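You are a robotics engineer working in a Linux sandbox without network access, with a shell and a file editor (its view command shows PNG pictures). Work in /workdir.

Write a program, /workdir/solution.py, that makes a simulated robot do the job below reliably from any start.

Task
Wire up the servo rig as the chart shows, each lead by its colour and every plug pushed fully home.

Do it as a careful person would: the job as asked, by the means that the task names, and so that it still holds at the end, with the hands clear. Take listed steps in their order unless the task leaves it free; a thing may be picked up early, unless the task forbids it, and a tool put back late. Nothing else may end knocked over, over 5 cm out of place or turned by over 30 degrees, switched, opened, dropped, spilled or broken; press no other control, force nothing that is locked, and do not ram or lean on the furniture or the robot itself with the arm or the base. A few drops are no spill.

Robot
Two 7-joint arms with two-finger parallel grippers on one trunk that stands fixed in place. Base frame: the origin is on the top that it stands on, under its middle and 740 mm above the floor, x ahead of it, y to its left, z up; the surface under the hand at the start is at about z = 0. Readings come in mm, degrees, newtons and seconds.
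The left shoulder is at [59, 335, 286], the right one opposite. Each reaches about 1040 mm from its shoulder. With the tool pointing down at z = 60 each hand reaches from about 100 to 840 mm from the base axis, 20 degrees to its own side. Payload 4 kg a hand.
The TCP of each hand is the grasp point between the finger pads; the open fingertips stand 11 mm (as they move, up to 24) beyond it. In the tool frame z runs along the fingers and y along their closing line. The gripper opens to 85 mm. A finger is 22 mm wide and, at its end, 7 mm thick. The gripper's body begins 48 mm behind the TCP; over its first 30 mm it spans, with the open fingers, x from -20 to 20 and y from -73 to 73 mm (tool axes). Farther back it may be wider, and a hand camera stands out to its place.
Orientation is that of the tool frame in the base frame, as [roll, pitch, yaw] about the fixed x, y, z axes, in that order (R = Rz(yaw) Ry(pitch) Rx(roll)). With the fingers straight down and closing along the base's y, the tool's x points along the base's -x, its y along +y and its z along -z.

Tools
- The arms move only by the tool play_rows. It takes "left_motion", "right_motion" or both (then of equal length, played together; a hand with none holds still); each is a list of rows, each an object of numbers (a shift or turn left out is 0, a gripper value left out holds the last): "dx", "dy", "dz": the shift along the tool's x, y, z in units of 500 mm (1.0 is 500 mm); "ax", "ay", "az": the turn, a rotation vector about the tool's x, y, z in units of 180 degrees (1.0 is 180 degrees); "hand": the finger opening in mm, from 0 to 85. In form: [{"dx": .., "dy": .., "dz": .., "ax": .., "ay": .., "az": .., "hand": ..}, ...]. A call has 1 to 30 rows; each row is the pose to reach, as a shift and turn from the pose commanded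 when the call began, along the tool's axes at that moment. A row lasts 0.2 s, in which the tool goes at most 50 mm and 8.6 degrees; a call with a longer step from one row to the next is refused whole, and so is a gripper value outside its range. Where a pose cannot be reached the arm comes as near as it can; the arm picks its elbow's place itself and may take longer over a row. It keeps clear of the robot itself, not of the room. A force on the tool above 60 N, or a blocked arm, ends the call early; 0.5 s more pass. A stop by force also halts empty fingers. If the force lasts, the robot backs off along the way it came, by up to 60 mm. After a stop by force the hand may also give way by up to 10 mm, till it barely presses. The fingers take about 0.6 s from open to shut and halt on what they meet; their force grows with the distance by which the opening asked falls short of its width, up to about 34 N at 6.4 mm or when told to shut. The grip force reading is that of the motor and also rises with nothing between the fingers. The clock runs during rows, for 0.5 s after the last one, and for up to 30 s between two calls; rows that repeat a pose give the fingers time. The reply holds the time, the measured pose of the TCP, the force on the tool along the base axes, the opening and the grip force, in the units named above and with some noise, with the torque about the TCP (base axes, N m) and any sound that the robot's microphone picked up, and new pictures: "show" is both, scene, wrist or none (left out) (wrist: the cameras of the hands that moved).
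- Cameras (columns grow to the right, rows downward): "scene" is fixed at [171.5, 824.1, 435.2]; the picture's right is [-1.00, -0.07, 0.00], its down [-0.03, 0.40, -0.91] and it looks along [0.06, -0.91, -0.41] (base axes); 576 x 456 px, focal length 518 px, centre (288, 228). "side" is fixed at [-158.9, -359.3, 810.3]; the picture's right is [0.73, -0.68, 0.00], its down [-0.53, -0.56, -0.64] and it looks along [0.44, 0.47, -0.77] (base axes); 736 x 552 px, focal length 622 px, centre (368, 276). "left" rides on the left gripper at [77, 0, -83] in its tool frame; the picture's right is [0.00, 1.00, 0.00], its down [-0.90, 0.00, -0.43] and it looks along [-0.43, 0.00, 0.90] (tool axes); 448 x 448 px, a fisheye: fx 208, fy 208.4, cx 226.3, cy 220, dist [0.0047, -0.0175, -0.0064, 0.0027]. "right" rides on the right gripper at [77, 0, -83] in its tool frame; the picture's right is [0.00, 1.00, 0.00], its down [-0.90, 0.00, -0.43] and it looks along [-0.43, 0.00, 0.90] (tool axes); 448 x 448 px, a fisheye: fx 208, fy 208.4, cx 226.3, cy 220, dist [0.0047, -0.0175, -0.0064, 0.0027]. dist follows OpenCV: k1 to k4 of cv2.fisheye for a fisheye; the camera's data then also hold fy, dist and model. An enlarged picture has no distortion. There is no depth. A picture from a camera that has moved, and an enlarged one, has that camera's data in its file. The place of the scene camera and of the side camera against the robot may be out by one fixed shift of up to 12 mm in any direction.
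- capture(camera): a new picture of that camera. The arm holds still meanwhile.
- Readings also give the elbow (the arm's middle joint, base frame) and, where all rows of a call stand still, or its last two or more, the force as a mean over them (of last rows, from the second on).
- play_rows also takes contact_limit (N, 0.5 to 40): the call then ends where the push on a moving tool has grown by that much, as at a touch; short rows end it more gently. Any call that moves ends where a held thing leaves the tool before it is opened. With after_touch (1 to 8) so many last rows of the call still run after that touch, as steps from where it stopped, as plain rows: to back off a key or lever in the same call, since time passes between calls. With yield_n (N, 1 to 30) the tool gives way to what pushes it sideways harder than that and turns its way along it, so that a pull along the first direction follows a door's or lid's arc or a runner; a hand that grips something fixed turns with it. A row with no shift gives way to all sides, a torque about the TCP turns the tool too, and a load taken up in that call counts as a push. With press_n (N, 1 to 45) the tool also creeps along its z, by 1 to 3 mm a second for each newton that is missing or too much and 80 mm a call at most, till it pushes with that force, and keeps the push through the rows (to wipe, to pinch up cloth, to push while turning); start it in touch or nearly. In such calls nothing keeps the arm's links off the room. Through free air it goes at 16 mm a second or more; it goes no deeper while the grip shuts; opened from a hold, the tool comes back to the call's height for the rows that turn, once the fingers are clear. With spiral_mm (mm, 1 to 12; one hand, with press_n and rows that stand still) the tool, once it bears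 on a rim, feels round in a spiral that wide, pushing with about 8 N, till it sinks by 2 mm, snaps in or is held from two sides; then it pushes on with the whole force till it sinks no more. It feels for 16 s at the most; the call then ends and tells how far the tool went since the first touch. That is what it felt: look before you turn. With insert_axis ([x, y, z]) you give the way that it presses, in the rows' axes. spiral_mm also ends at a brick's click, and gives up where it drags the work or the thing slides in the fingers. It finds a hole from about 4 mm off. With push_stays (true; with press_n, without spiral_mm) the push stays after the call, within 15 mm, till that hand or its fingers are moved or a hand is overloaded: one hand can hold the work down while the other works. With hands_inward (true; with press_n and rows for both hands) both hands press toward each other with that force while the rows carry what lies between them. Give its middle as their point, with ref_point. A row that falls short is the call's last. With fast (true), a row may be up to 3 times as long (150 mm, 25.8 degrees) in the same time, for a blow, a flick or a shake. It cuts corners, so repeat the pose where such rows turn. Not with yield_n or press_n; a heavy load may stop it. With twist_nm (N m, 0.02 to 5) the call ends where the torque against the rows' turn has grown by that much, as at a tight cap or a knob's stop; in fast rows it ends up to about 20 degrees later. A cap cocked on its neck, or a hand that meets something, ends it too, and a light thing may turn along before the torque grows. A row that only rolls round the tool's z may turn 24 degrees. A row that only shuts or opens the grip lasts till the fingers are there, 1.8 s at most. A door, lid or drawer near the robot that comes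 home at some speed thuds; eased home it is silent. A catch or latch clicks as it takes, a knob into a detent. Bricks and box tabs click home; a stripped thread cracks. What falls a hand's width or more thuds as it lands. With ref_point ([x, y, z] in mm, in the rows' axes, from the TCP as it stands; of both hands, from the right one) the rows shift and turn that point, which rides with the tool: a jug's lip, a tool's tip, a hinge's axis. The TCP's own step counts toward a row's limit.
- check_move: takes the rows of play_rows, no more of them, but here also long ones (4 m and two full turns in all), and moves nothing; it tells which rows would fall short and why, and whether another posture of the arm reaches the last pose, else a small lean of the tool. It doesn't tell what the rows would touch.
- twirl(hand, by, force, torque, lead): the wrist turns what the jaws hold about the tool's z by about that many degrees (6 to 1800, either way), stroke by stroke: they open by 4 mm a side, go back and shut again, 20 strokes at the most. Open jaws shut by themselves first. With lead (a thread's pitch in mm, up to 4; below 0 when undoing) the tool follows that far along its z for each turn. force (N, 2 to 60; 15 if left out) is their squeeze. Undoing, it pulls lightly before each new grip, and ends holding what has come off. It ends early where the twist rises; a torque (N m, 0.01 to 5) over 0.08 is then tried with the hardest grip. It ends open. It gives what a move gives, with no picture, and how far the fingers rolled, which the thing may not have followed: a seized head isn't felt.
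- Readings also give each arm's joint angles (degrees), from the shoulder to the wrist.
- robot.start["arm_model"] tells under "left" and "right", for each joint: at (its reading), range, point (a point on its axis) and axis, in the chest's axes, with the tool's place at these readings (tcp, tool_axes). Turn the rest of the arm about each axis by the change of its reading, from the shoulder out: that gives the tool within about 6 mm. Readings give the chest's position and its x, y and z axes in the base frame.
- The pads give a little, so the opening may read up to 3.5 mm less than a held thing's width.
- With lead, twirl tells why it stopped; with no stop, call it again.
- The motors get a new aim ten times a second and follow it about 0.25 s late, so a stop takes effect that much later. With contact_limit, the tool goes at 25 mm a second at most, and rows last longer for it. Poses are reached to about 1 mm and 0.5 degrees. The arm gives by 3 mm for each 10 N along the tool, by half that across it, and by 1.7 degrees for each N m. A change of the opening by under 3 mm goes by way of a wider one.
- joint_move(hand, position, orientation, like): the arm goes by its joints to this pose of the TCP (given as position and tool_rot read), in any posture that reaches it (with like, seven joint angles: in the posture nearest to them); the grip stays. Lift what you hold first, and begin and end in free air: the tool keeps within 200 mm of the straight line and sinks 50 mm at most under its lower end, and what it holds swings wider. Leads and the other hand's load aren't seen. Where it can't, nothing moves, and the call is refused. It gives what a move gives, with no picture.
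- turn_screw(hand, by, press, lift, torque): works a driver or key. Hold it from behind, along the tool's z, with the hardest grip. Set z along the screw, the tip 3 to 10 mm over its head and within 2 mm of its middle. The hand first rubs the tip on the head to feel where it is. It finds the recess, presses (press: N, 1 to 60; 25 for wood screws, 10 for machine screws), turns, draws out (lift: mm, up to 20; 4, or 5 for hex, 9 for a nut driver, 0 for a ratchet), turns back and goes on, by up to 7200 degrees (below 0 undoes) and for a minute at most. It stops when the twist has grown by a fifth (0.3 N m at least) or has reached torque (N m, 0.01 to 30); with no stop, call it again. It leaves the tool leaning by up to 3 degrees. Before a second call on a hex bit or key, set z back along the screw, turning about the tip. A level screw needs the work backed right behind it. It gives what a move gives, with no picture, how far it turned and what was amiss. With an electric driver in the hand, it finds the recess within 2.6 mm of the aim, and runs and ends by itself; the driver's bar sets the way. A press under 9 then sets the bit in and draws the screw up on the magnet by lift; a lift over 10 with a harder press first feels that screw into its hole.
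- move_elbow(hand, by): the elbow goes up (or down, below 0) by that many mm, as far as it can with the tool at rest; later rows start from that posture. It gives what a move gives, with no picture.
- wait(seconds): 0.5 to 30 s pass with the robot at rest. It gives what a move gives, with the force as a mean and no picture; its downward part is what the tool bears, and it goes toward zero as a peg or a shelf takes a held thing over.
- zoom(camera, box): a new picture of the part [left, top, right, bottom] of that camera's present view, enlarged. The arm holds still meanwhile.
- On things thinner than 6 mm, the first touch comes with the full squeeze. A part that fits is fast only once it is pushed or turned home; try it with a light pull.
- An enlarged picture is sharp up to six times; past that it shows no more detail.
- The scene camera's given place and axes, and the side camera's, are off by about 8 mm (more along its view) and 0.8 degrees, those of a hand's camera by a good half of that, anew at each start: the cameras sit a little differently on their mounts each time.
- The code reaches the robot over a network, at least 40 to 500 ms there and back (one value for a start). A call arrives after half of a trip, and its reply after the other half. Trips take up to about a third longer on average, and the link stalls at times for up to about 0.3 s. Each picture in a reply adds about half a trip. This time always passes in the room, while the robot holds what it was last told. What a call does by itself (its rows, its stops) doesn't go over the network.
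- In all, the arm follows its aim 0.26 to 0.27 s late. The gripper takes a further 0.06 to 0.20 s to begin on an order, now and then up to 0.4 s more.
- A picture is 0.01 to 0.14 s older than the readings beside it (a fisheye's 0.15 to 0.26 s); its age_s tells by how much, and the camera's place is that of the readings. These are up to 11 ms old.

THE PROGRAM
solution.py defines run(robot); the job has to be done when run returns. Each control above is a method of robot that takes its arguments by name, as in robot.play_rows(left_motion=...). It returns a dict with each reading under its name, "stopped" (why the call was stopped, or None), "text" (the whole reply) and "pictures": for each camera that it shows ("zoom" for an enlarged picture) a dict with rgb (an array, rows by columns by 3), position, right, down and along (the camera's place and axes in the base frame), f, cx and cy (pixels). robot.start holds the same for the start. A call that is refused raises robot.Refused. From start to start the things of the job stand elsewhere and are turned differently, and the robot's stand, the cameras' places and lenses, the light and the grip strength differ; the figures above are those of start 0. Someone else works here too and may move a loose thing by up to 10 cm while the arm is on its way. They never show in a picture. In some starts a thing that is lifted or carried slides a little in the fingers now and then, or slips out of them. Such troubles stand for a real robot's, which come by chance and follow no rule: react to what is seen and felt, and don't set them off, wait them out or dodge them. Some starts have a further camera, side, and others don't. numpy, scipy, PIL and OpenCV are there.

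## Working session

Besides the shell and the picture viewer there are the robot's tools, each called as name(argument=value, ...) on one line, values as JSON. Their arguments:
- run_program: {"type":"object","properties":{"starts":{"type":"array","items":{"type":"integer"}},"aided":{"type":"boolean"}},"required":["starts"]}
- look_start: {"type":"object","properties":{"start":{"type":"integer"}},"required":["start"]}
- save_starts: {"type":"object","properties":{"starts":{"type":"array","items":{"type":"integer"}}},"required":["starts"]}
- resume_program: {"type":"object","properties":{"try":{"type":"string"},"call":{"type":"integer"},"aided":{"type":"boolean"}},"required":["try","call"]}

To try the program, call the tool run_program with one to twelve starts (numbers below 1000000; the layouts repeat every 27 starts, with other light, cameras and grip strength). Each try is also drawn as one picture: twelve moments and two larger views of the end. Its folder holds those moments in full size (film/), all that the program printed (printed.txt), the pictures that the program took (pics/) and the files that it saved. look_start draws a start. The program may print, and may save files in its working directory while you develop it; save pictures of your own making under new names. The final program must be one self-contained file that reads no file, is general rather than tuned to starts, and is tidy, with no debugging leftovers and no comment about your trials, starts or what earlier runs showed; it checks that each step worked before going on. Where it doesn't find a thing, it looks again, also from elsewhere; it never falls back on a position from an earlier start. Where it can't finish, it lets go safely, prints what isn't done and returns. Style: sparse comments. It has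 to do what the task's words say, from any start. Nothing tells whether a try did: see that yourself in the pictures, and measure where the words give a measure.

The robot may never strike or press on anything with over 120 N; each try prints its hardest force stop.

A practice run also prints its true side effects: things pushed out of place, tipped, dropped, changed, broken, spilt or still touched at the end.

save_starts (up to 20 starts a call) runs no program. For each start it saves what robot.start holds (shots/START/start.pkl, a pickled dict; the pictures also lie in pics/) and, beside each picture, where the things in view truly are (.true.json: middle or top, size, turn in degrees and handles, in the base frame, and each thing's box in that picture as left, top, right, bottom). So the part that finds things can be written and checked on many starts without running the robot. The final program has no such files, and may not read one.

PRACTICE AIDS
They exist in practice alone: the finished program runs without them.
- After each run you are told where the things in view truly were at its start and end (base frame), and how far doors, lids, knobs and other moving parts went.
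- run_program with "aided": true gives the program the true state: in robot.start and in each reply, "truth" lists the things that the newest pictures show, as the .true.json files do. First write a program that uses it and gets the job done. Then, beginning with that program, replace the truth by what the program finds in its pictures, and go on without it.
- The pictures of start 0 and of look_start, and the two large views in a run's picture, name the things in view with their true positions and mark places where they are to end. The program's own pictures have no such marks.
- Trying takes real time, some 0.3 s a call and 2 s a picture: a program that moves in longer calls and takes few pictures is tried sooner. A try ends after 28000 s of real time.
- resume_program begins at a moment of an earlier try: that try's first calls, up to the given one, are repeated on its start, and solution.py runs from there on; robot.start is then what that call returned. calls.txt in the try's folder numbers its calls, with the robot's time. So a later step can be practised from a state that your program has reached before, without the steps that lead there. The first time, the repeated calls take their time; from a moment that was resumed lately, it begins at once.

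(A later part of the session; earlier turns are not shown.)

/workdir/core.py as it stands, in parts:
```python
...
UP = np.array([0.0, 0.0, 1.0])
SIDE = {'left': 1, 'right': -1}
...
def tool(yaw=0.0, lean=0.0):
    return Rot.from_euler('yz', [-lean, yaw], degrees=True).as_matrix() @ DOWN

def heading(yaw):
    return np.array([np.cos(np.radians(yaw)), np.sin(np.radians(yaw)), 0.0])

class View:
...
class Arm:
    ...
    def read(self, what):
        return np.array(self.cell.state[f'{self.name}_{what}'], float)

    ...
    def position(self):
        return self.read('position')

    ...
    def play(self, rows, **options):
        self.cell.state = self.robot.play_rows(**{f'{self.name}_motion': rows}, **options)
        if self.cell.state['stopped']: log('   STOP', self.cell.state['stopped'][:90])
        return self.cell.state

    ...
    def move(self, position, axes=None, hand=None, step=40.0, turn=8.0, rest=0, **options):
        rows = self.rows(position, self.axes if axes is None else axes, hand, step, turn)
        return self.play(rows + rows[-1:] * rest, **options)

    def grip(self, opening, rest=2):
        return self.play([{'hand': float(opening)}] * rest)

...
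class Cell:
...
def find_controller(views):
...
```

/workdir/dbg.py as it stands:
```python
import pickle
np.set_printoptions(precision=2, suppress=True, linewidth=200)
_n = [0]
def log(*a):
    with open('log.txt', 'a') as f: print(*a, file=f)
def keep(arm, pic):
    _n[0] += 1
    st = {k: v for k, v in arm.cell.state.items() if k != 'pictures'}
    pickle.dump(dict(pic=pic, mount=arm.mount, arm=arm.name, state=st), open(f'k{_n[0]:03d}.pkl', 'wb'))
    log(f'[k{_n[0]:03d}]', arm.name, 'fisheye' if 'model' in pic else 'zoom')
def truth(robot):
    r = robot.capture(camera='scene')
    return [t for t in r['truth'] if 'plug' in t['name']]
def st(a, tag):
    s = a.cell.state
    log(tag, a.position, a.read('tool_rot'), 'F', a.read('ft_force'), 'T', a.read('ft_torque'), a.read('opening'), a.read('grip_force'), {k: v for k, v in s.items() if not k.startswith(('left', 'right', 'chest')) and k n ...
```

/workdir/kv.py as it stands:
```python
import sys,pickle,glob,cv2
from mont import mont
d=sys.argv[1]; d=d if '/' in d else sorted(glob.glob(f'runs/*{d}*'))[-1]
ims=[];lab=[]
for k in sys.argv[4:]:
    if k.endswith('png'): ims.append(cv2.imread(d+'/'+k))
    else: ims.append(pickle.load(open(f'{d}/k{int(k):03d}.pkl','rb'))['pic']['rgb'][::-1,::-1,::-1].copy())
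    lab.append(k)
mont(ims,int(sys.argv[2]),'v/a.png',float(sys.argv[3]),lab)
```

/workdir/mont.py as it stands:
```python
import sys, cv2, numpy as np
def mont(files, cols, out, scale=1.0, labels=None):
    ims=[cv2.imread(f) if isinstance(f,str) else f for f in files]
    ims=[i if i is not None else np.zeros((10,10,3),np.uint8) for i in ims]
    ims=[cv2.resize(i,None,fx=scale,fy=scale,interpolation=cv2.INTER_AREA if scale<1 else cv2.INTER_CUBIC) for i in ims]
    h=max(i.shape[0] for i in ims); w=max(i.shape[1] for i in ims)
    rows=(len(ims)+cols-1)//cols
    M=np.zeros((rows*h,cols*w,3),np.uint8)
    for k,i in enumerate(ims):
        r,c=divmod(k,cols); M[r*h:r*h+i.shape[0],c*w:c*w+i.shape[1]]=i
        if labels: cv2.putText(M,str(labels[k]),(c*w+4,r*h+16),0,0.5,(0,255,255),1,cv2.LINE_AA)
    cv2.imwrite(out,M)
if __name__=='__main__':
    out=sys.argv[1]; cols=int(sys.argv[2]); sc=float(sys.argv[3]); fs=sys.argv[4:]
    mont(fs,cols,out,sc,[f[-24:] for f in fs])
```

View /workdir/v/a.png

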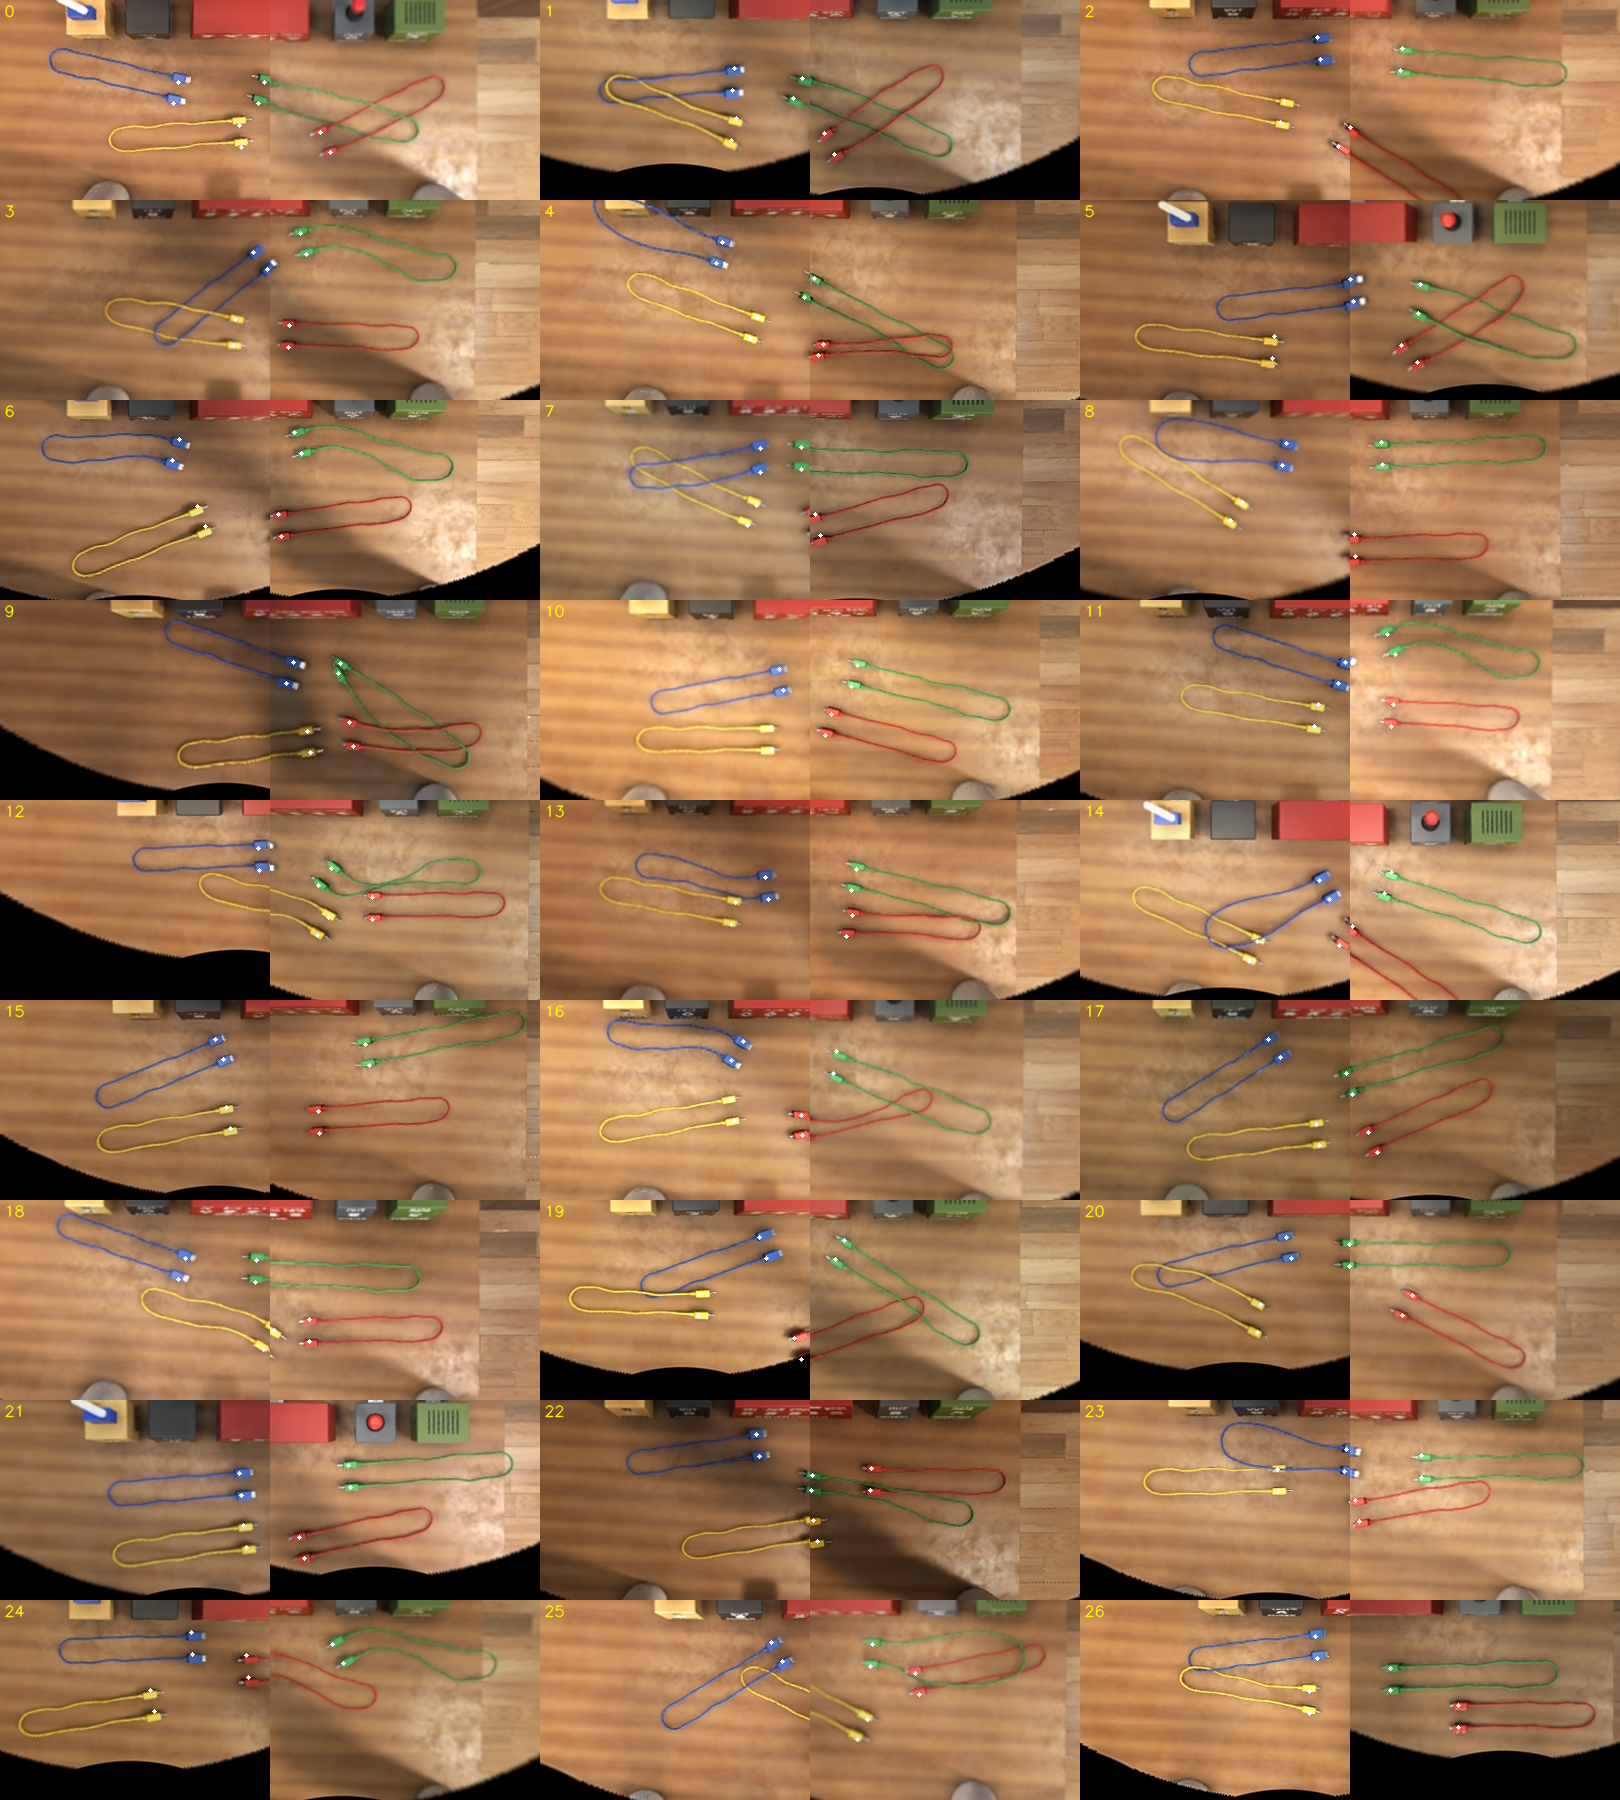

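```bash
cd /workdir; cp core.py core_old.py; cat > mot.py <<'E'
SHOULDER = np.array([60.0, 330.0, 286.0])
HAND = 309.5
def wrap(a): return (a + 180) % 360 - 180
def bearing(a, p):
    return np.degrees(np.arctan2(p[1] - a.side * SHOULDER[1], p[0] - SHOULDER[0]))
def posture(a, p, yaw):
    out = heading(bearing(a, p))
    sh = SHOULDER * [1, a.side, 1]
    lean = np.radians(np.arange(0, 90, 0.25))[:, None]
    d = np.linalg.norm(p - HAND * (out * np.sin(lean) - UP * np.cos(lean)) - sh, axis=1)
    ok = d <= 700
    l = lean[ok.argmax() if ok.any() else d.argmin(), 0]
    return Rot.from_rotvec(np.cross(out, UP) * l).as_matrix() @ tool(yaw)
def unwound(a, p, yaw):
    b = bearing(a, p)
    return b + a.side * ((a.side * (yaw - b) + 30) % 360 - 30)
def travel(a, *points, step=30, hand=None, rest=0, **options):
    at = np.r_[a.position, a.yaw]
    poses = []
    for p in points:
        p = np.array(p, float); p[3] = unwound(a, p, p[3])
        fine = np.linspace(at, p, 200)
        R = Rot.from_matrix([posture(a, f[:3], f[3]) for f in fine])
        cost = np.r_[0, np.cumsum(np.maximum(np.linalg.norm(np.diff(fine[:, :3], axis=0), axis=1) / step, np.degrees((R[:-1].inv() * R[1:]).magnitude()) / 6))]
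        for k in np.searchsorted(cost, np.linspace(0, cost[-1], int(np.ceil(cost[-1] + 1e-6)) + 1)[1:] - 1e-9):
            poses.append((fine[k], R[k]))
        at = p
    poses += poses[-1:] * rest
    while poses:
        chunk = []
        R0 = Rot.from_matrix(a.axes); p0 = a.position
        while poses and len(chunk) < 30:
            f, R = poses[0]
            spin = (R0.inv() * R).as_rotvec(degrees=True)
            if np.linalg.norm(spin) > 150: break
            row = dict(zip(('dx', 'dy', 'dz', 'ax', 'ay', 'az'), np.r_[R0.inv().apply(f[:3] - p0) / 500, spin / 180].tolist()))
            if hand is not None: row['hand'] = float(hand)
            chunk.append(row); last = poses.pop(0)
        a.play(chunk, **options); a.yaw = last[0][3]
        log('   at', a.position.round(), 'err', (a.position - last[0][:3]).round(1), round(np.degrees((Rot.from_matrix(a.axes).inv() * last[1]).magnitude()), 1), 'J', a.read('joint angles').round(), 'F', a.read('ft_force'), a.read('opening'), a.cell.state['clock'])
E
cat > exp.py <<'E'
PIN = {'blue': 10, 'green': 15, 'red': 10, 'yellow': 15}
def stow(a):
    a.move([330, a.side*330, 260], tool(a.side*20))
    a.cell.state = a.robot.joint_move(hand=a.name, position=[230, a.side*600, 140], orientation=[180, 0, 180+a.side*75], like=[-58, 18, 0, 127, 0, 35, 163])
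    a.yaw = a.side*75
def plugs(robot, a, colour=None):
    r = robot.capture(camera=a.name); a.last = r['pictures'][a.name]
    a.cell.state = dict(a.cell.state, truth=r['truth'])
    keep(a, a.last)
    P = [t for t in r['truth'] if 'plug' in t['name']]
    log(' '.join(f"{t['name'][0]}{[int(x) for x in t['centre']]}/{wrap(t['yaw']+90):.0f},{t['tilt']}" for t in P))
    return [t for t in P if colour is None or colour in t['name']]
def shot(robot, tag):
    for c in ('scene', 'side'):
        try:
            r = robot.capture(camera=c); cv2.imwrite(f'{tag}_{c}.png', r['pictures'][c]['rgb'][..., ::-1])
            log(tag, c, ' '.join(f"{t['name'][0]}{[int(x) for x in t['centre']]}/{wrap(t['yaw']+90):.0f},{t['tilt']}" for t in r['truth'] if 'plug' in t['name']))
        except robot.Refused: pass
def pick(robot, a, T, colour):
    yaw = wrap(T['yaw'] + 90); d = heading(yaw); pin = PIN[colour]
    c = np.array(T['centre']) + d * (T['size'][2] / 2 - pin - 16)
    travel(a, [c[0], c[1], 100, yaw], hand=28 + 4 * (colour == 'blue'), step=40)
    travel(a, [c[0], c[1], 42, yaw], rest=1)
    a.move([c[0], c[1], 24.8], tool(yaw), step=5, contact_limit=6)
    a.grip(0); st(a, ' grip')
    return c, yaw
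def lift(a, c, yaw, H):
    d = heading(yaw)
    travel(a, [*c[:2], 50, yaw], [*(c - 130 * d)[:2], 280, yaw], [*(c - 30 * d)[:2], H, yaw], step=25)
def put(a, p):
    a.move([p[0], p[1], 25.5], step=5, contact_limit=6); a.grip(28); st(a, ' put')
    travel(a, [p[0], p[1], 120, p[3]])
def run(robot):
    cell = Cell(robot); L, R = cell.arms['left'], cell.arms['right']
    front, middle = find_controller([View(robot.start['pictures'][h]) for h in SIDE])
    stow(R); stow(L)
    for colour, H, lane in [('red', 620, [(60, 950, 200), (0, 800, 240), (20, 620, 270)]), ('green', 750, [(330, 930, 180), (220, 850, 240), (250, 580, 280)])]:
        travel(L, [340, 330, 160, 45], [front - 110, middle, 190, 0], hand=85, rest=1, step=40)
        T = min(plugs(robot, L, colour), key=lambda t: t['centre'][0])
        c, yaw = pick(robot, L, T, colour)
        lift(L, c, yaw, H); shot(robot, colour + '_up')
        (x0, y0, w0), (x1, y1, w1), (x2, y2, w2) = lane
        travel(L, [300, 200, H, 90], [300, 500, H, 120], [x0, y0, H - 40, w0], step=25); shot(robot, colour + '_over')
        travel(L, [x0, y0, H - 130, w0], [x1, y1, 300, w1], [x2, y2, 50, w2], step=20)
        put(L, [x2, y2, 0, w2])
        travel(L, [200, 700, 250, 90], hand=85, rest=1); plugs(robot, L)
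    travel(L, [230, 600, 140, 75])
    for colour, H, far, near in [('yellow', 620, -200, 0), ('blue', 620, -315, -90)]:
        travel(R, [340, -330, 160, -45], [front - 110, middle, 190, 0], hand=85, rest=1, step=40)
        T = min(plugs(robot, R, colour), key=lambda t: t['centre'][0])
        c, yaw = pick(robot, R, T, colour)
        lift(R, c, yaw, H); shot(robot, colour + '_up')
        travel(R, [front - 90, middle + near, H, -180], step=25); shot(robot, colour + '_over')
        travel(R, [front - 90, middle + near, 500, -180], [210, middle + near - 20, 330, -140], [260, middle + far + 30, 180, -60], [front - 70, middle + far, 50, 0], step=20)
        put(R, [front - 70, middle + far, 0, 0])
    travel(R, [front - 110, middle, 190, 0], hand=85, rest=1); plugs(robot, R)
E
cat core.py dbg.py mot.py exp.py > solution.py
```

```text
(no output)
```

run_program(starts=[0], aided=true)

```text
start 0: the program crashed; ended at 31 s after 15 calls; force stops 0; side effects: rig red a is still touched; picture: runs/009_start0/film.png
truly, at the start (base frame, mm): red lead middle [257.0, -244.0, 3.0]; red plug middle [176.0, -120.0, 7.0], turned 20.0 degrees; red plug middle [216.0, -101.0, 7.0], turned 23.0 degrees; yellow lead middle [196.0, 208.0, 3.0]; yellow plug middle [186.0, 57.0, 7.0], turned -175.0 degrees; yellow plug middle [230.0, 61.0, 7.0], turned -175.0 degrees; green lead middle [248.0, -156.0, 4.0]; green plug middle [273.0, 24.0, 7.0], turned -17.0 degrees; green plug middle [315.0, 11.0, 7.0], turned -10.0 degrees; blue lead middle [329.0, 331.0, 3.0]; blue plug middle [273.0, 193.0, 7.0], turned 166.0 degrees; blue plug middle [316.0, 183.0, 7.0], turned 166.0 degrees; wiring chart middle [580.0, 98.0, 161.0], turned -88.0 degrees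; purple t-shirt middle [567.0, 550.0, 345.0]
truly, at the end (base frame, mm): red lead middle [241.0, -96.0, 382.0]; red plug middle [236.0, -7.0, 601.0], turned 12.0 degrees; red plug middle [246.0, -137.0, 112.0], turned -172.0 degrees; yellow lead middle [196.0, 208.0, 3.0]; yellow plug middle [186.0, 57.0, 7.0], turned -175.0 degrees; yellow plug middle [230.0, 61.0, 7.0], turned -175.0 degrees; green lead middle [245.0, -156.0, 3.0]; green plug middle [272.0, 21.0, 7.0], turned -14.0 degrees; green plug middle [315.0, 12.0, 7.0], turned -11.0 degrees; blue lead middle [329.0, 331.0, 3.0]; blue plug middle [273.0, 193.0, 7.0], turned 166.0 degrees; blue plug middle [316.0, 183.0, 7.0], turned 166.0 degrees
Traceback (most recent call last):
  File "solution.py", line 267, in run
    travel(L, [300, 200, H, 90], [300, 500, H, 120], [x0, y0, H - 40, w0], step=25); shot(robot, colour + '_over')
    ~~~~~~^^^^^^^^^^^^^^^^^^^^^^^^^^^^^^^^^^^^^^^^^^^^^^^^^^^^^^^^^^^^^^^^^^^^^^^^^
  File "solution.py", line 223, in travel
    a.play(chunk, **options); a.yaw = last[0][3]
    ~~~~~~^^^^^^^^^^^^^^^^^^
  File "solution.py", line 63, in play
    self.cell.state = self.robot.play_rows(**{f'{self.name}_motion': rows}, **options)
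                      ~~~~~~~~~~~~~~~~~~~~^^^^^^^^^^^^^^^^^^^^^^^^^^^^^^^^^^^^^^^^^^^^
Refused: row 1 steps farther than a row can; nothing moved
```

```bash
cd /workdir; cat runs/009_start0/log.txt; python kv.py 009_start0 2 1 red_up_scene.png red_up_side.png
```

```text
   at [285.  44. 188.] err [ 0.   1.  -1.5] 0.4 J [ 19.  22. -43. 111.  18.  55. 109.] F [ 0.1 -0.1 -0.8] 84.9 13.7
[k001] left fisheye
r[176, -120, 7]/110,89 r[216, -101, 7]/113,90 y[186, 57, 7]/-85,90 y[230, 61, 7]/-85,90 g[273, 24, 7]/73,90 g[315, 11, 7]/80,90 b[273, 193, 7]/-104,90 b[316, 183, 7]/-104,90
   at [ 177. -123.  100.] err [ 0.2 -0.4  0.2] 0.3 J [ 69.  36.  -9.  98.   8.  46. -12.] F [ 0.1 -0.3  0.5] 28.5 18.2
   at [ 177. -122.   42.] err [-0.2  0.6 -0.3] 0.4 J [ 70.  42.  -8. 102.   9.  37. -13.] F [0.2 0.4 0.4] 28.5 19.4
 grip [ 176.6 -123.6   24.9] [-179.5    0.   -69.8] F [ 0.6 -0.7 -0.7] T [ 0.02  0.01 -0.01] 14.2 33.9 
   at [ 192. -150.  620.] err [4.3 0.7 0.5] 0.4 J [ 68.  15. -12.  35.   5. 101.  -7.] F [ 0.2  0.2 -1.3] 14.2 28.7
red_up scene r[192, -155, 603]/109,61 r[236, -112, 127]/-53,14 y[186, 57, 7]/-85,90 y[230, 61, 7]/-85,90 g[272, 21, 7]/76,90 g[315, 12, 7]/79,90 b[273, 193, 7]/-104,90 b[316, 183, 7]/-104,90
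red_up side r[192, -155, 603]/109,61 r[216, -146, 121]/-62,10 y[186, 57, 7]/-85,90 y[230, 61, 7]/-85,90 g[272, 21, 7]/76,90 g[315, 12, 7]/79,90 b[273, 193, 7]/-104,90 b[316, 183, 7]/-104,90
   at [234.  -7. 619.] err [ -42.6 -550.     2.8] 30.5 J [ 62.   9.  -1.  37.   0. 118.  16.] F [0.2 1.3 0. ] 14.2 31.0
```

View /workdir/v/a.png

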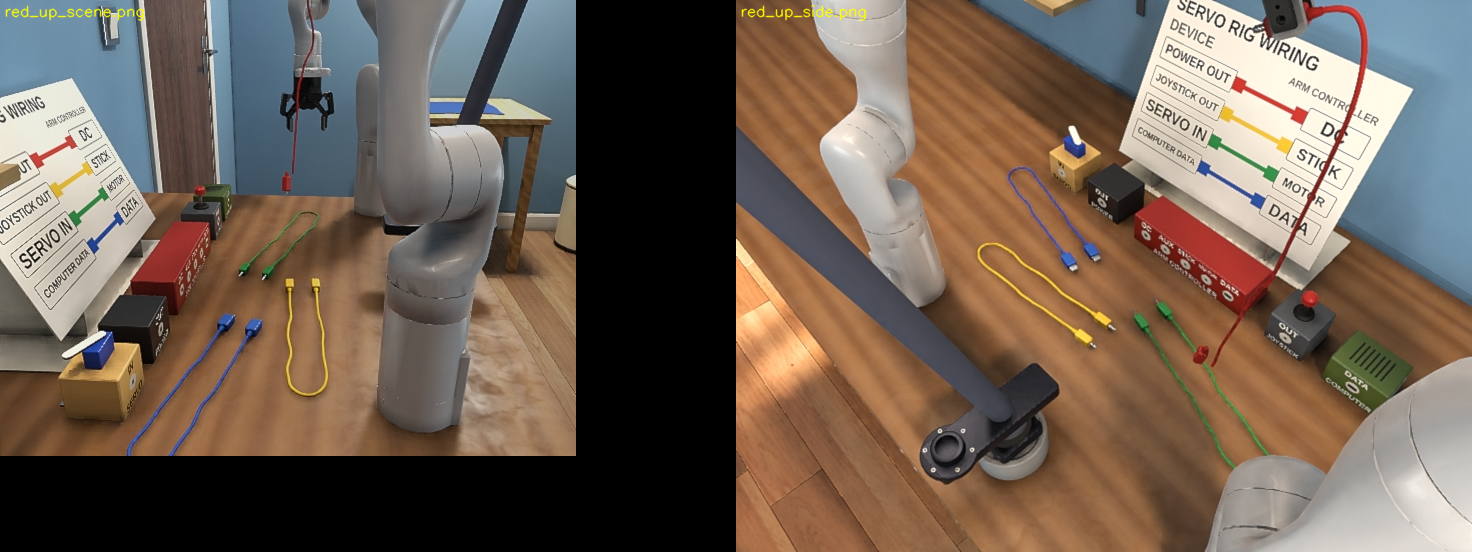

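```bash
cd /workdir; python - <<'E'
s=open('mot.py').read()
a=s.index('def posture'); b=s.index('def unwound')
s=s[:a]+'''def lean_for(r, z):
    lean = np.radians(np.arange(0, 100, 0.25))
    out, up = r - HAND * np.sin(lean), z + HAND * np.cos(lean) - SHOULDER[2]
    d = np.hypot(out, up)
    forearm = np.arctan2(out, up) + np.arccos(np.clip((314 ** 2 + d ** 2 - 421 ** 2) / (2 * 314 * d), -1, 1))
    wrist = np.degrees(np.pi - lean - forearm)
    excess = np.maximum(d - 700, 0) + 5 * np.maximum(wrist - 105, 0)
    k = excess.argmin()
    return lean[k], excess[k], out[k], d[k], wrist[k], np.degrees(np.arctan2(out, up) - np.arccos(np.clip((421 ** 2 + d ** 2 - 314 ** 2) / (2 * 421 * d), -1, 1)))[k]
def posture(a, p, yaw):
    l = lean_for(np.hypot(p[0] - SHOULDER[0], p[1] - a.side * SHOULDER[1]), p[2])[0]
    return Rot.from_rotvec(np.cross(heading(bearing(a, p)), UP) * l).as_matrix() @ tool(yaw)
'''+s[b:]
open('mot.py','w').write(s)
E
cat core.py mot.py > t.py; cat >> t.py <<'E'
for z in (300,400,500,560,620,700,750):
    print(z,' | '.join('r%d L%d ex%d rw%d j6 %d j2 %d'%(r,np.degrees(v[0]),v[1],v[2],v[4],v[5]) for r in (240,300,400,500,600,700) for v in [lean_for(r,z)]))
E
python t.py
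```

```text
300 r240 L0 ex0 rw240 j6 72 j2 -8 | r300 L0 ex0 rw300 j6 71 j2 0 | r400 L0 ex0 rw400 j6 74 j2 13 | r500 L0 ex0 rw500 j6 80 j2 26 | r600 L0 ex0 rw600 j6 92 j2 42 | r700 L14 ex0 rw625 j6 81 j2 47
400 r240 L0 ex0 rw240 j6 91 j2 -10 | r300 L0 ex0 rw300 j6 90 j2 -1 | r400 L0 ex0 rw400 j6 92 j2 11 | r500 L0 ex0 rw500 j6 98 j2 26 | r600 L7 ex0 rw558 j6 98 j2 37 | r700 L23 ex0 rw575 j6 79 j2 39
500 r240 L5 ex0 rw210 j6 104 j2 -11 | r300 L4 ex0 rw278 j6 104 j2 -2 | r400 L5 ex0 rw371 j6 104 j2 10 | r500 L9 ex0 rw447 j6 104 j2 22 | r600 L21 ex0 rw486 j6 93 j2 28 | r700 L35 ex0 rw521 j6 75 j2 32
560 r240 L17 ex0 rw149 j6 104 j2 -16 | r300 L14 ex0 rw221 j6 104 j2 -7 | r400 L14 ex0 rw321 j6 104 j2 6 | r500 L18 ex0 rw403 j6 104 j2 19 | r600 L30 ex0 rw442 j6 89 j2 23 | r700 L43 ex0 rw488 j6 71 j2 28
620 r240 L27 ex0 rw98 j6 104 j2 -18 | r300 L24 ex0 rw170 j6 104 j2 -9 | r400 L24 ex0 rw274 j6 104 j2 4 | r500 L28 ex0 rw351 j6 100 j2 14 | r600 L39 ex0 rw402 j6 84 j2 19 | r700 L51 ex0 rw458 j6 66 j2 25
700 r240 L39 ex0 rw43 j6 104 j2 -19 | r300 L37 ex0 rw112 j6 104 j2 -11 | r400 L36 ex0 rw218 j6 104 j2 2 | r500 L43 ex0 rw285 j6 91 j2 8 | r600 L52 ex0 rw354 j6 76 j2 14 | r700 L62 ex0 rw424 j6 59 j2 22
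750 r240 L47 ex0 rw13 j6 104 j2 -18 | r300 L44 ex0 rw82 j6 104 j2 -10 | r400 L46 ex0 rw175 j6 98 j2 0 | r500 L52 ex0 rw253 j6 85 j2 5 | r600 L60 ex0 rw330 j6 70 j2 12 | r700 L70 ex0 rw408 j6 52 j2 20
```

```bash
cd /workdir; sed -i "s/('red', 620/('red', 590/; s/('green', 750/('green', 710/; s/('yellow', 620/('yellow', 590/; s/('blue', 620/('blue', 590/; s/\[300, 200, H, 90\], \[300, 500, H, 120\]/[front - 100, 150, H, 90], [front - 100, 550, H, 150]/" exp.py; cat core.py dbg.py mot.py exp.py > solution.py
```

```text
(no output)
```

run_program(starts=[0], aided=true)

```text
start 0: the program crashed; ended at 69 s after 29 calls; force stops 0; side effects: none; picture: runs/010_start0/film.png
truly, at the start (base frame, mm): red lead middle [257.0, -244.0, 3.0]; red plug middle [176.0, -120.0, 7.0], turned 20.0 degrees; red plug middle [216.0, -101.0, 7.0], turned 23.0 degrees; yellow lead middle [196.0, 208.0, 3.0]; yellow plug middle [186.0, 57.0, 7.0], turned -175.0 degrees; yellow plug middle [230.0, 61.0, 7.0], turned -175.0 degrees; green lead middle [248.0, -156.0, 4.0]; green plug middle [273.0, 24.0, 7.0], turned -17.0 degrees; green plug middle [315.0, 11.0, 7.0], turned -10.0 degrees; blue lead middle [329.0, 331.0, 3.0]; blue plug middle [273.0, 193.0, 7.0], turned 166.0 degrees; blue plug middle [316.0, 183.0, 7.0], turned 166.0 degrees; wiring chart middle [580.0, 98.0, 161.0], turned -88.0 degrees; purple t-shirt middle [567.0, 550.0, 345.0]
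truly, at the end (base frame, mm): red plug middle [132.0, 1001.0, 7.0], turned 151.0 degrees; yellow lead middle [196.0, 208.0, 3.0]; yellow plug middle [186.0, 57.0, 7.0], turned -175.0 degrees; yellow plug middle [230.0, 61.0, 7.0], turned -175.0 degrees; green lead middle [241.0, -150.0, 3.0]; green plug middle [272.0, 23.0, 7.0], turned -16.0 degrees; green plug middle [316.0, 19.0, 7.0], turned -14.0 degrees; blue lead middle [329.0, 331.0, 3.0]; blue plug middle [273.0, 193.0, 7.0], turned 166.0 degrees; blue plug middle [316.0, 183.0, 7.0], turned 166.0 degrees; wiring chart middle [580.0, 98.0, 161.0], turned -88.0 degrees
Traceback (most recent call last):
  File "solution.py", line 268, in run
    c, yaw = pick(robot, L, T, colour)
             ~~~~^^^^^^^^^^^^^^^^^^^^^
  File "solution.py", line 251, in pick
    travel(a, [c[0], c[1], 42, yaw], rest=1)
    ~~~~~~^^^^^^^^^^^^^^^^^^^^^^^^^^^^^^^^^^
  File "solution.py", line 227, in travel
    a.play(chunk, **options); a.yaw = last[0][3]
    ~~~~~~^^^^^^^^^^^^^^^^^^
  File "solution.py", line 63, in play
    self.cell.state = self.robot.play_rows(**{f'{self.name}_motion': rows}, **options)
                      ~~~~~~~~~~~~~~~~~~~~^^^^^^^^^^^^^^^^^^^^^^^^^^^^^^^^^^^^^^^^^^^^
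Refused: row 1 steps farther than a row can; nothing moved
```

```bash
cd /workdir; grep -v "_up\|_over" runs/010_start0/log.txt | cut -c1-220; grep  "_up\|_over" runs/010_start0/log.txt | grep side| cut -c1-220
```

```text
   at [285.  44. 188.] err [ 0.1  0.9 -1.6] 0.4 J [ 19.  22. -43. 111.  18.  55. 109.] F [ 0.1 -0.1 -0.8] 84.9 13.7
[k001] left fisheye
r[176, -120, 7]/110,89 r[216, -101, 7]/113,90 y[186, 57, 7]/-85,90 y[230, 61, 7]/-85,90 g[273, 24, 7]/73,90 g[315, 11, 7]/80,90 b[273, 193, 7]/-104,90 b[316, 183, 7]/-104,90
   at [ 177. -124.  101.] err [ 0.4 -1.1  0.7] 0.2 J [ 69.  36.  -9.  99.   8.  46. -12.] F [ 0.1 -0.4  0.5] 28.5 18.2
   at [ 177. -122.   42.] err [ 0.1  0.5 -0.5] 0.2 J [ 70.  42.  -8. 101.   9.  38. -13.] F [0.2 0.4 0.4] 28.5 19.4
 grip [ 177.1 -123.3   24.8] [179.9  -0.2 -69.9] F [-0.9  0.8 -0.1] T [ 0.03 -0.03 -0.03] 14.1 34.1 
   at [ 187. -153.  590.] err [-0.2 -1.8  0.1] 0.2 J [ 70.  18. -12.  35.   6. 104.  -7.] F [ 0.4  0.3 -0.3] 14.1 28.5
   at [296. 549. 590.] err [ 1.1 -0.6 -0.3] 0.2 J [ 32. -14.  48.  63.  19. 107.  56.] F [-0.5  0.5 -0.8] 14.1 35.3
   at [ 59. 951. 550.] err [-0.9  0.9  0.4] 0.2 J [ 65. -33. 113.  37.  45.  92.  56.] F [0.3 0.4 0.4] 14.1 39.7
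   at [ 15. 665. 112.] err [-0.4  0.5  0.2] 0.1 J [ 43. -29. 132. 124.  33.  41. -16.] F [-0.2 -0.5  0.1] 14.1 46.7
   at [ 21. 620.  50.] err [ 0.8  0.3 -0.2] 0.3 J [ 53. -32. 147. 136.  46.  23. -35.] F [-0.5 -0.8  0.6] 14.1 48.1
 put [ 19.3 620.2  25.1] [179.9  -0.2  89.9] F [-0.1  0.  -0.4] T [ 0.   -0.05  0.01] 27.8 0.0 
   at [ 20. 620. 120.] err [ 0.2 -0.3  0.2] 0.2 J [ 39. -22. 130. 131.  29.  38. -20.] F [-0.1  0.4  1.1] 27.8 52.5
   at [167. 685. 224.] err [ 0.9  0.1 -1.1] 0.2 J [ 50. -45.  87. 109.  46.  79.  80.] F [ 0.   0.2 -0.8] 85.4 58.1
   at [199. 699. 250.] err [-0.6 -0.6  0. ] 0.4 J [ 58. -51.  81. 101.  50.  90. 107.] F [-0.5  0.3  0.2] 85.4 60.0
[k002] left fisheye
r[17, 612, 16]/-112,49 r[132, 1001, 7]/-119,90 y[186, 57, 7]/-85,90 y[230, 61, 7]/-85,90 g[272, 23, 7]/74,90 g[316, 19, 7]/76,90 b[273, 193, 7]/-104,90 b[316, 183, 7]/-104,90
   at [286.  46. 190.] err [ 0.9  2.8 -0.2] 0.5 J [175. -46.  90. 114.  48.  73.  77.] F [-0.4 -0.5  0.4] 85.4 67.5
[k003] left fisheye
r[17, 612, 16]/-112,49 r[132, 1001, 7]/-119,90 y[186, 57, 7]/-85,90 y[230, 61, 7]/-85,90 g[272, 23, 7]/74,90 g[316, 19, 7]/76,90 b[273, 193, 7]/-104,90 b[316, 183, 7]/-104,90
   at [286.  46. 190.] err [15.7 28.3 89.8] 74.1 J [175. -46.  90. 114.  48.  73.  77.] F [0.1 0.4 0.1] 28.0 68.9
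red_up side r[187, -156, 572]/110,67 r[258, -151, 90]/-59,11 y[186, 57, 7]/-85,90 y[230, 61, 7]/-85,90 g[272, 23, 7]/74,90 g[316, 19, 7]/76,90 b[273, 193, 7]/-104,90 b[316, 183, 7]/-104,90
red_over side r[55, 959, 534]/-157,79 r[181, 885, 49]/-7,17 y[186, 57, 7]/-85,90 y[230, 61, 7]/-85,90 g[272, 23, 7]/74,90 g[316, 19, 7]/76,90 b[273, 193, 7]/-104,90 b[316, 183, 7]/-104,90
```

```bash
cd /workdir; python kv.py 010_start0 3 1.2 2 film/08* film/09* 2>/dev/null; ls runs/010_start0/film; python kv.py 010_start0 3 1.0 2 $(cd runs/010_start0; ls film/0[789]* film/10*) red_over_scene.png
```

```text
00_0s.png
01_6s.png
02_14s.png
03_19s.png
04_28s.png
05_29s.png
06_40s.png
07_47s.png
08_52s.png
09_58s.png
10_67s.png
11_69s.png
```

View /workdir/v/a.png

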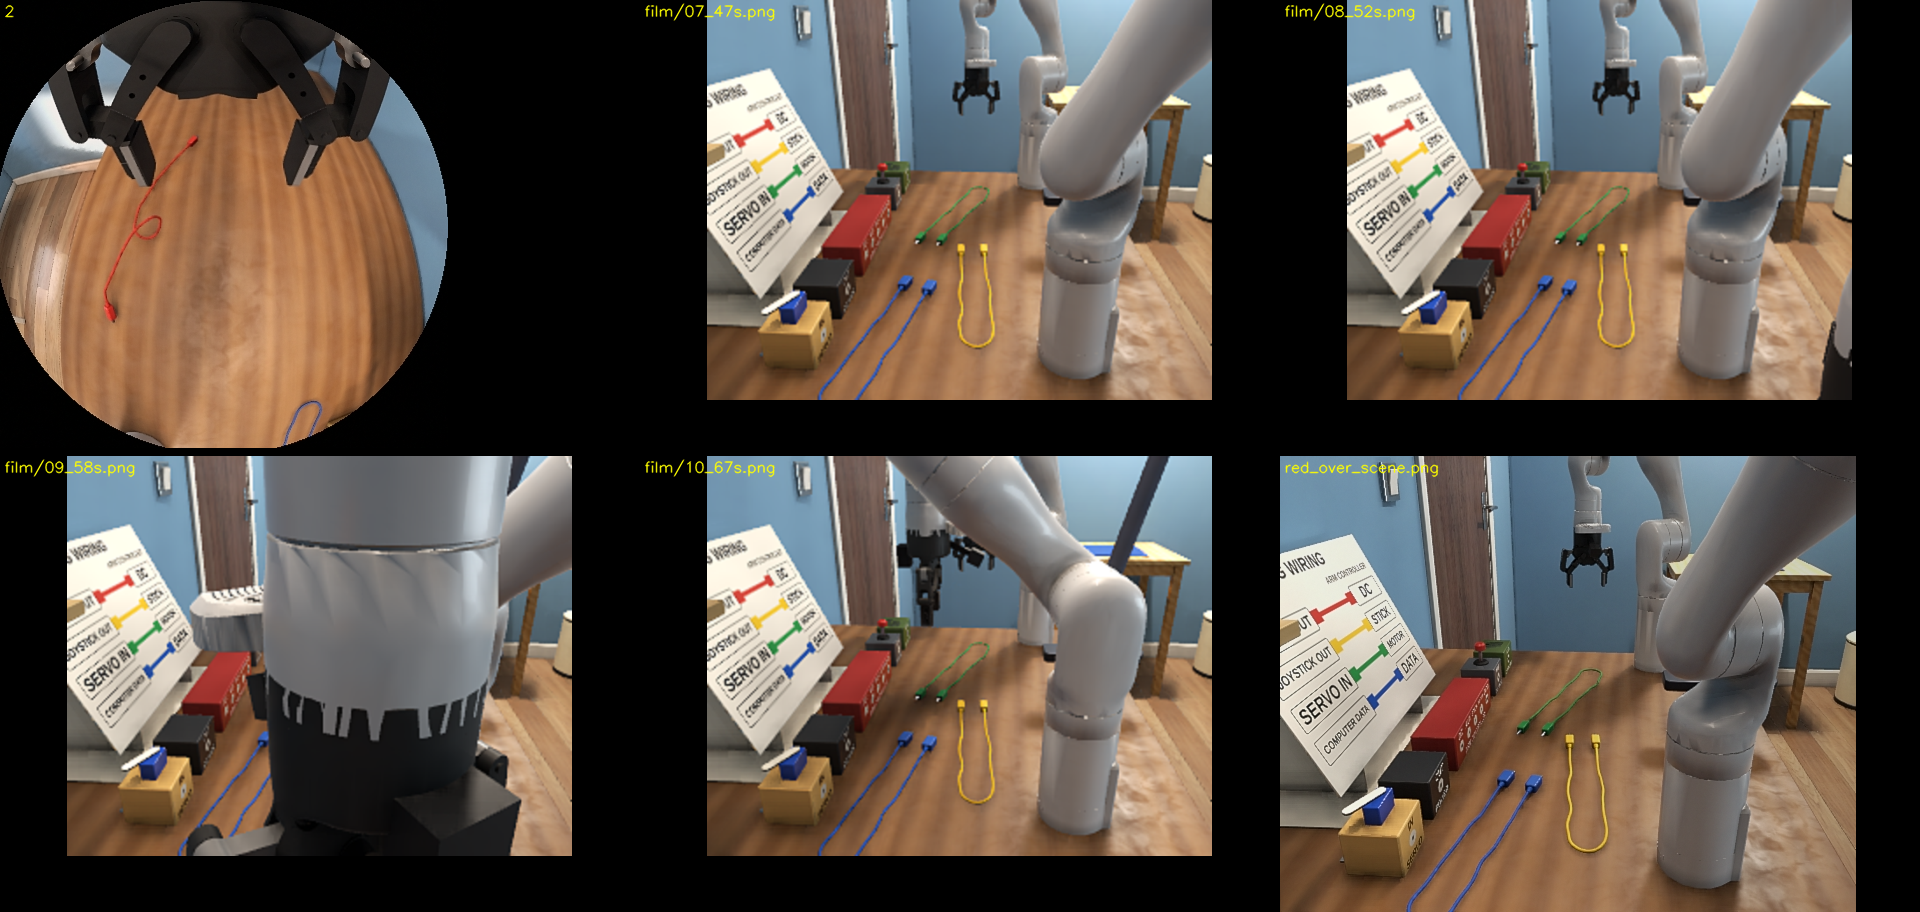

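```bash
cd /workdir; python - <<'E'
s=open('mot.py').read()
a=s.index('def travel')
s=s[:a]+'''def travel(a, *points, step=40, hand=None, rest=0, gentle=False, **options):
    marks = [np.r_[a.position, a.yaw]] + [np.r_[p[:3], unwound(a, p, p[3])] for p in points]
    fine = np.concatenate([np.linspace(p, q, 40, endpoint=False) for p, q in zip(marks, marks[1:])] + [marks[-1:]])
    R = Rot.from_matrix([posture(a, f[:3], f[3]) for f in fine])
    cost = np.r_[0, np.cumsum(1e-9 + np.maximum(np.linalg.norm(np.diff(fine[:, :3], axis=0), axis=1) / step, np.degrees((R[:-1].inv() * R[1:]).magnitude()) / 7))]
    total = cost[-1] * (np.pi / 2 if gentle else 1)
    calls = int(np.ceil(total / (30 - rest))); n = int(np.ceil(total / calls))
    if gentle: n = max(n, 14)
    for k in range(calls):
        t = np.arange(1, n + 1) / n
        t = (k + ((1 - np.cos(np.pi * t)) / 2 if gentle else t)) / calls * cost[-1]
        way = np.stack([np.interp(t, cost, c) for c in fine.T], 1)
        R0 = Rot.from_matrix(a.axes); p0 = a.position
        rows = []; prev = np.zeros(3)
        for f in way:
            Rf = Rot.from_matrix(posture(a, f[:3], f[3]))
            spin = (R0.inv() * Rf).as_rotvec(degrees=True)
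            if np.linalg.norm(spin - prev) > 90: spin = spin * (1 - 360 / np.linalg.norm(spin))
            prev = spin
            row = dict(zip(('dx', 'dy', 'dz', 'ax', 'ay', 'az'), np.r_[R0.inv().apply(f[:3] - p0) / 500, spin / 180].tolist()))
            if hand is not None: row['hand'] = float(hand)
            rows.append(row)
        a.play(rows + rows[-1:] * (rest if k == calls - 1 else 0), **options); a.yaw = f[3]
        log('   at', a.position.round(), 'err', (a.position - f[:3]).round(), round(np.degrees((Rot.from_matrix(a.axes).inv() * Rf).magnitude())), 'J', a.read('joint angles').round(), a.read('opening'), a.cell.state['clock'])
'''
open('mot.py','w').write(s)
s=open('exp.py').read()
a=s.index('def lift')
s=s[:a]+'''def lift(a, c, yaw, H):
    d = heading(yaw)
    travel(a, [*c[:2], 50, yaw], [*(c - 130 * d)[:2], 280, yaw], [*(c - 30 * d)[:2], H - 170, yaw], gentle=True)
    travel(a, [*(c - 30 * d)[:2], H, yaw], gentle=True, step=15)
def put(a, p):
    a.move([p[0], p[1], 25.5], step=5, contact_limit=6); a.grip(28); st(a, ' put')
    travel(a, [p[0], p[1], 120, a.yaw])
def lay(a, path, H, L):
    path = np.array(path, float)
    travel(a, [*path[0, :2], H, path[0, 2]], gentle=True); shot(a.robot, 'over')
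    travel(a, [*path[0, :2], L - 10, path[0, 2]], gentle=True)
    s = np.r_[0, np.cumsum(np.linalg.norm(np.diff(path[:, :2], axis=0), axis=1))]
    travel(a, *[[x, y, np.interp(t, [0, s[-1]], [L - 10, 45]), w] for (x, y, w), t in zip(path[1:], s[1:])], step=25)
def lane(b, L):
    leg = (L - 130) / 2
    end = np.array([60, 330, 0]) + heading(b) * 570; w = b + 25
    h, r = heading(w), heading(w - 90)
    pts = [(end + 90 * r, 180), (end + 90 * r - leg * h, 180), (end + 77 * r - (leg + 32) * h, 135), (end + 45 * r - (leg + 45) * h, 90), (end + 13 * r - (leg + 32) * h, 45), (end - leg * h, 0), (end, 0)]
    return [[p[0], p[1], w + t] for p, t in pts]
def home(a):
    a.cell.state = a.robot.joint_move(hand=a.name, position=[230, a.side*600, 140], orientation=[180, 0, 180+a.side*75], like=[-58, 18, 0, 127, 0, 35, 163])
    a.yaw = a.side*75; log('home', a.read('joint angles'), a.cell.state['clock'])
def run(robot):
    cell = Cell(robot); L, R = cell.arms['left'], cell.arms['right']
    front, middle = find_controller([View(robot.start['pictures'][h]) for h in SIDE])
    stow(R); stow(L)
    for colour, n, b in [('red', 520, 95), ('green', 640, 72)]:
        travel(L, [340, 330, 160, 45], [front - 110, middle, 190, 0], hand=85, rest=1)
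        T = min(plugs(robot, L, colour), key=lambda t: t['centre'][0])
        c, yaw = pick(robot, L, T, colour); H = n + 100
        lift(L, c, yaw, H)
        travel(L, [front - 110, 150, H, 110], [front - 110, 550, H, 180], gentle=True)
        path = lane(b, n)
        lay(L, path, H, n); put(L, path[-1])
        home(L)
        travel(L, [200, 650, 230, 90], hand=85, rest=1); plugs(robot, L)
    travel(L, [230, 600, 140, 75])
    for colour, n, far, near in [('yellow', 520, -200, 0), ('blue', 520, -315, -90)]:
        travel(R, [340, -330, 160, -45], [front - 110, middle, 190, 0], hand=85, rest=1)
        T = min(plugs(robot, R, colour), key=lambda t: t['centre'][0])
        c, yaw = pick(robot, R, T, colour); H = n + 100
        lift(R, c, yaw, H)
        path = [[front - 90, middle + near, -180], [220, middle + near - 10, -160], [200, middle + near - 70, -90], [250, middle + far + 30, -45], [front - 70, middle + far, 0]]
        lay(R, path, H, n); put(R, path[-1])
        travel(R, [front - 110, middle, 190, 0], hand=85, rest=1); plugs(robot, R)
        home(R)
'''
open('exp.py','w').write(s)
E
cat core.py dbg.py mot.py exp.py > solution.py
```

```text
(no output)
```

run_program(starts=[0], aided=true)

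```text
start 0: the program ran to its end; ended at 220 s after 86 calls; force stops 0; side effects: none; picture: runs/011_start0/film.png
truly, at the start (base frame, mm): red lead middle [257.0, -244.0, 3.0]; red plug middle [176.0, -120.0, 7.0], turned 20.0 degrees; red plug middle [216.0, -101.0, 7.0], turned 23.0 degrees; yellow lead middle [196.0, 208.0, 3.0]; yellow plug middle [186.0, 57.0, 7.0], turned -175.0 degrees; yellow plug middle [230.0, 61.0, 7.0], turned -175.0 degrees; green lead middle [248.0, -156.0, 4.0]; green plug middle [273.0, 24.0, 7.0], turned -17.0 degrees; green plug middle [315.0, 11.0, 7.0], turned -10.0 degrees; blue lead middle [329.0, 331.0, 3.0]; blue plug middle [273.0, 193.0, 7.0], turned 166.0 degrees; blue plug middle [316.0, 183.0, 7.0], turned 166.0 degrees; wiring chart middle [580.0, 98.0, 161.0], turned -88.0 degrees; purple t-shirt middle [567.0, 550.0, 345.0]
truly, at the end (base frame, mm): red lead middle [123.0, 831.0, 4.0]; red plug middle [76.0, 992.0, 7.0], turned 23.0 degrees; yellow lead middle [204.0, -39.0, 4.0]; yellow plug middle [331.0, -156.0, 10.0], turned -103.0 degrees; yellow plug middle [360.0, 42.0, 7.0], turned -89.0 degrees; green lead middle [296.0, 739.0, 4.0]; green plug middle [235.0, 878.0, 11.0], turned 6.0 degrees; green plug middle [316.0, 942.0, 7.0], turned 7.0 degrees; blue lead middle [211.0, -152.0, 5.0]; blue plug middle [367.0, -68.0, 7.0], turned -79.0 degrees
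```

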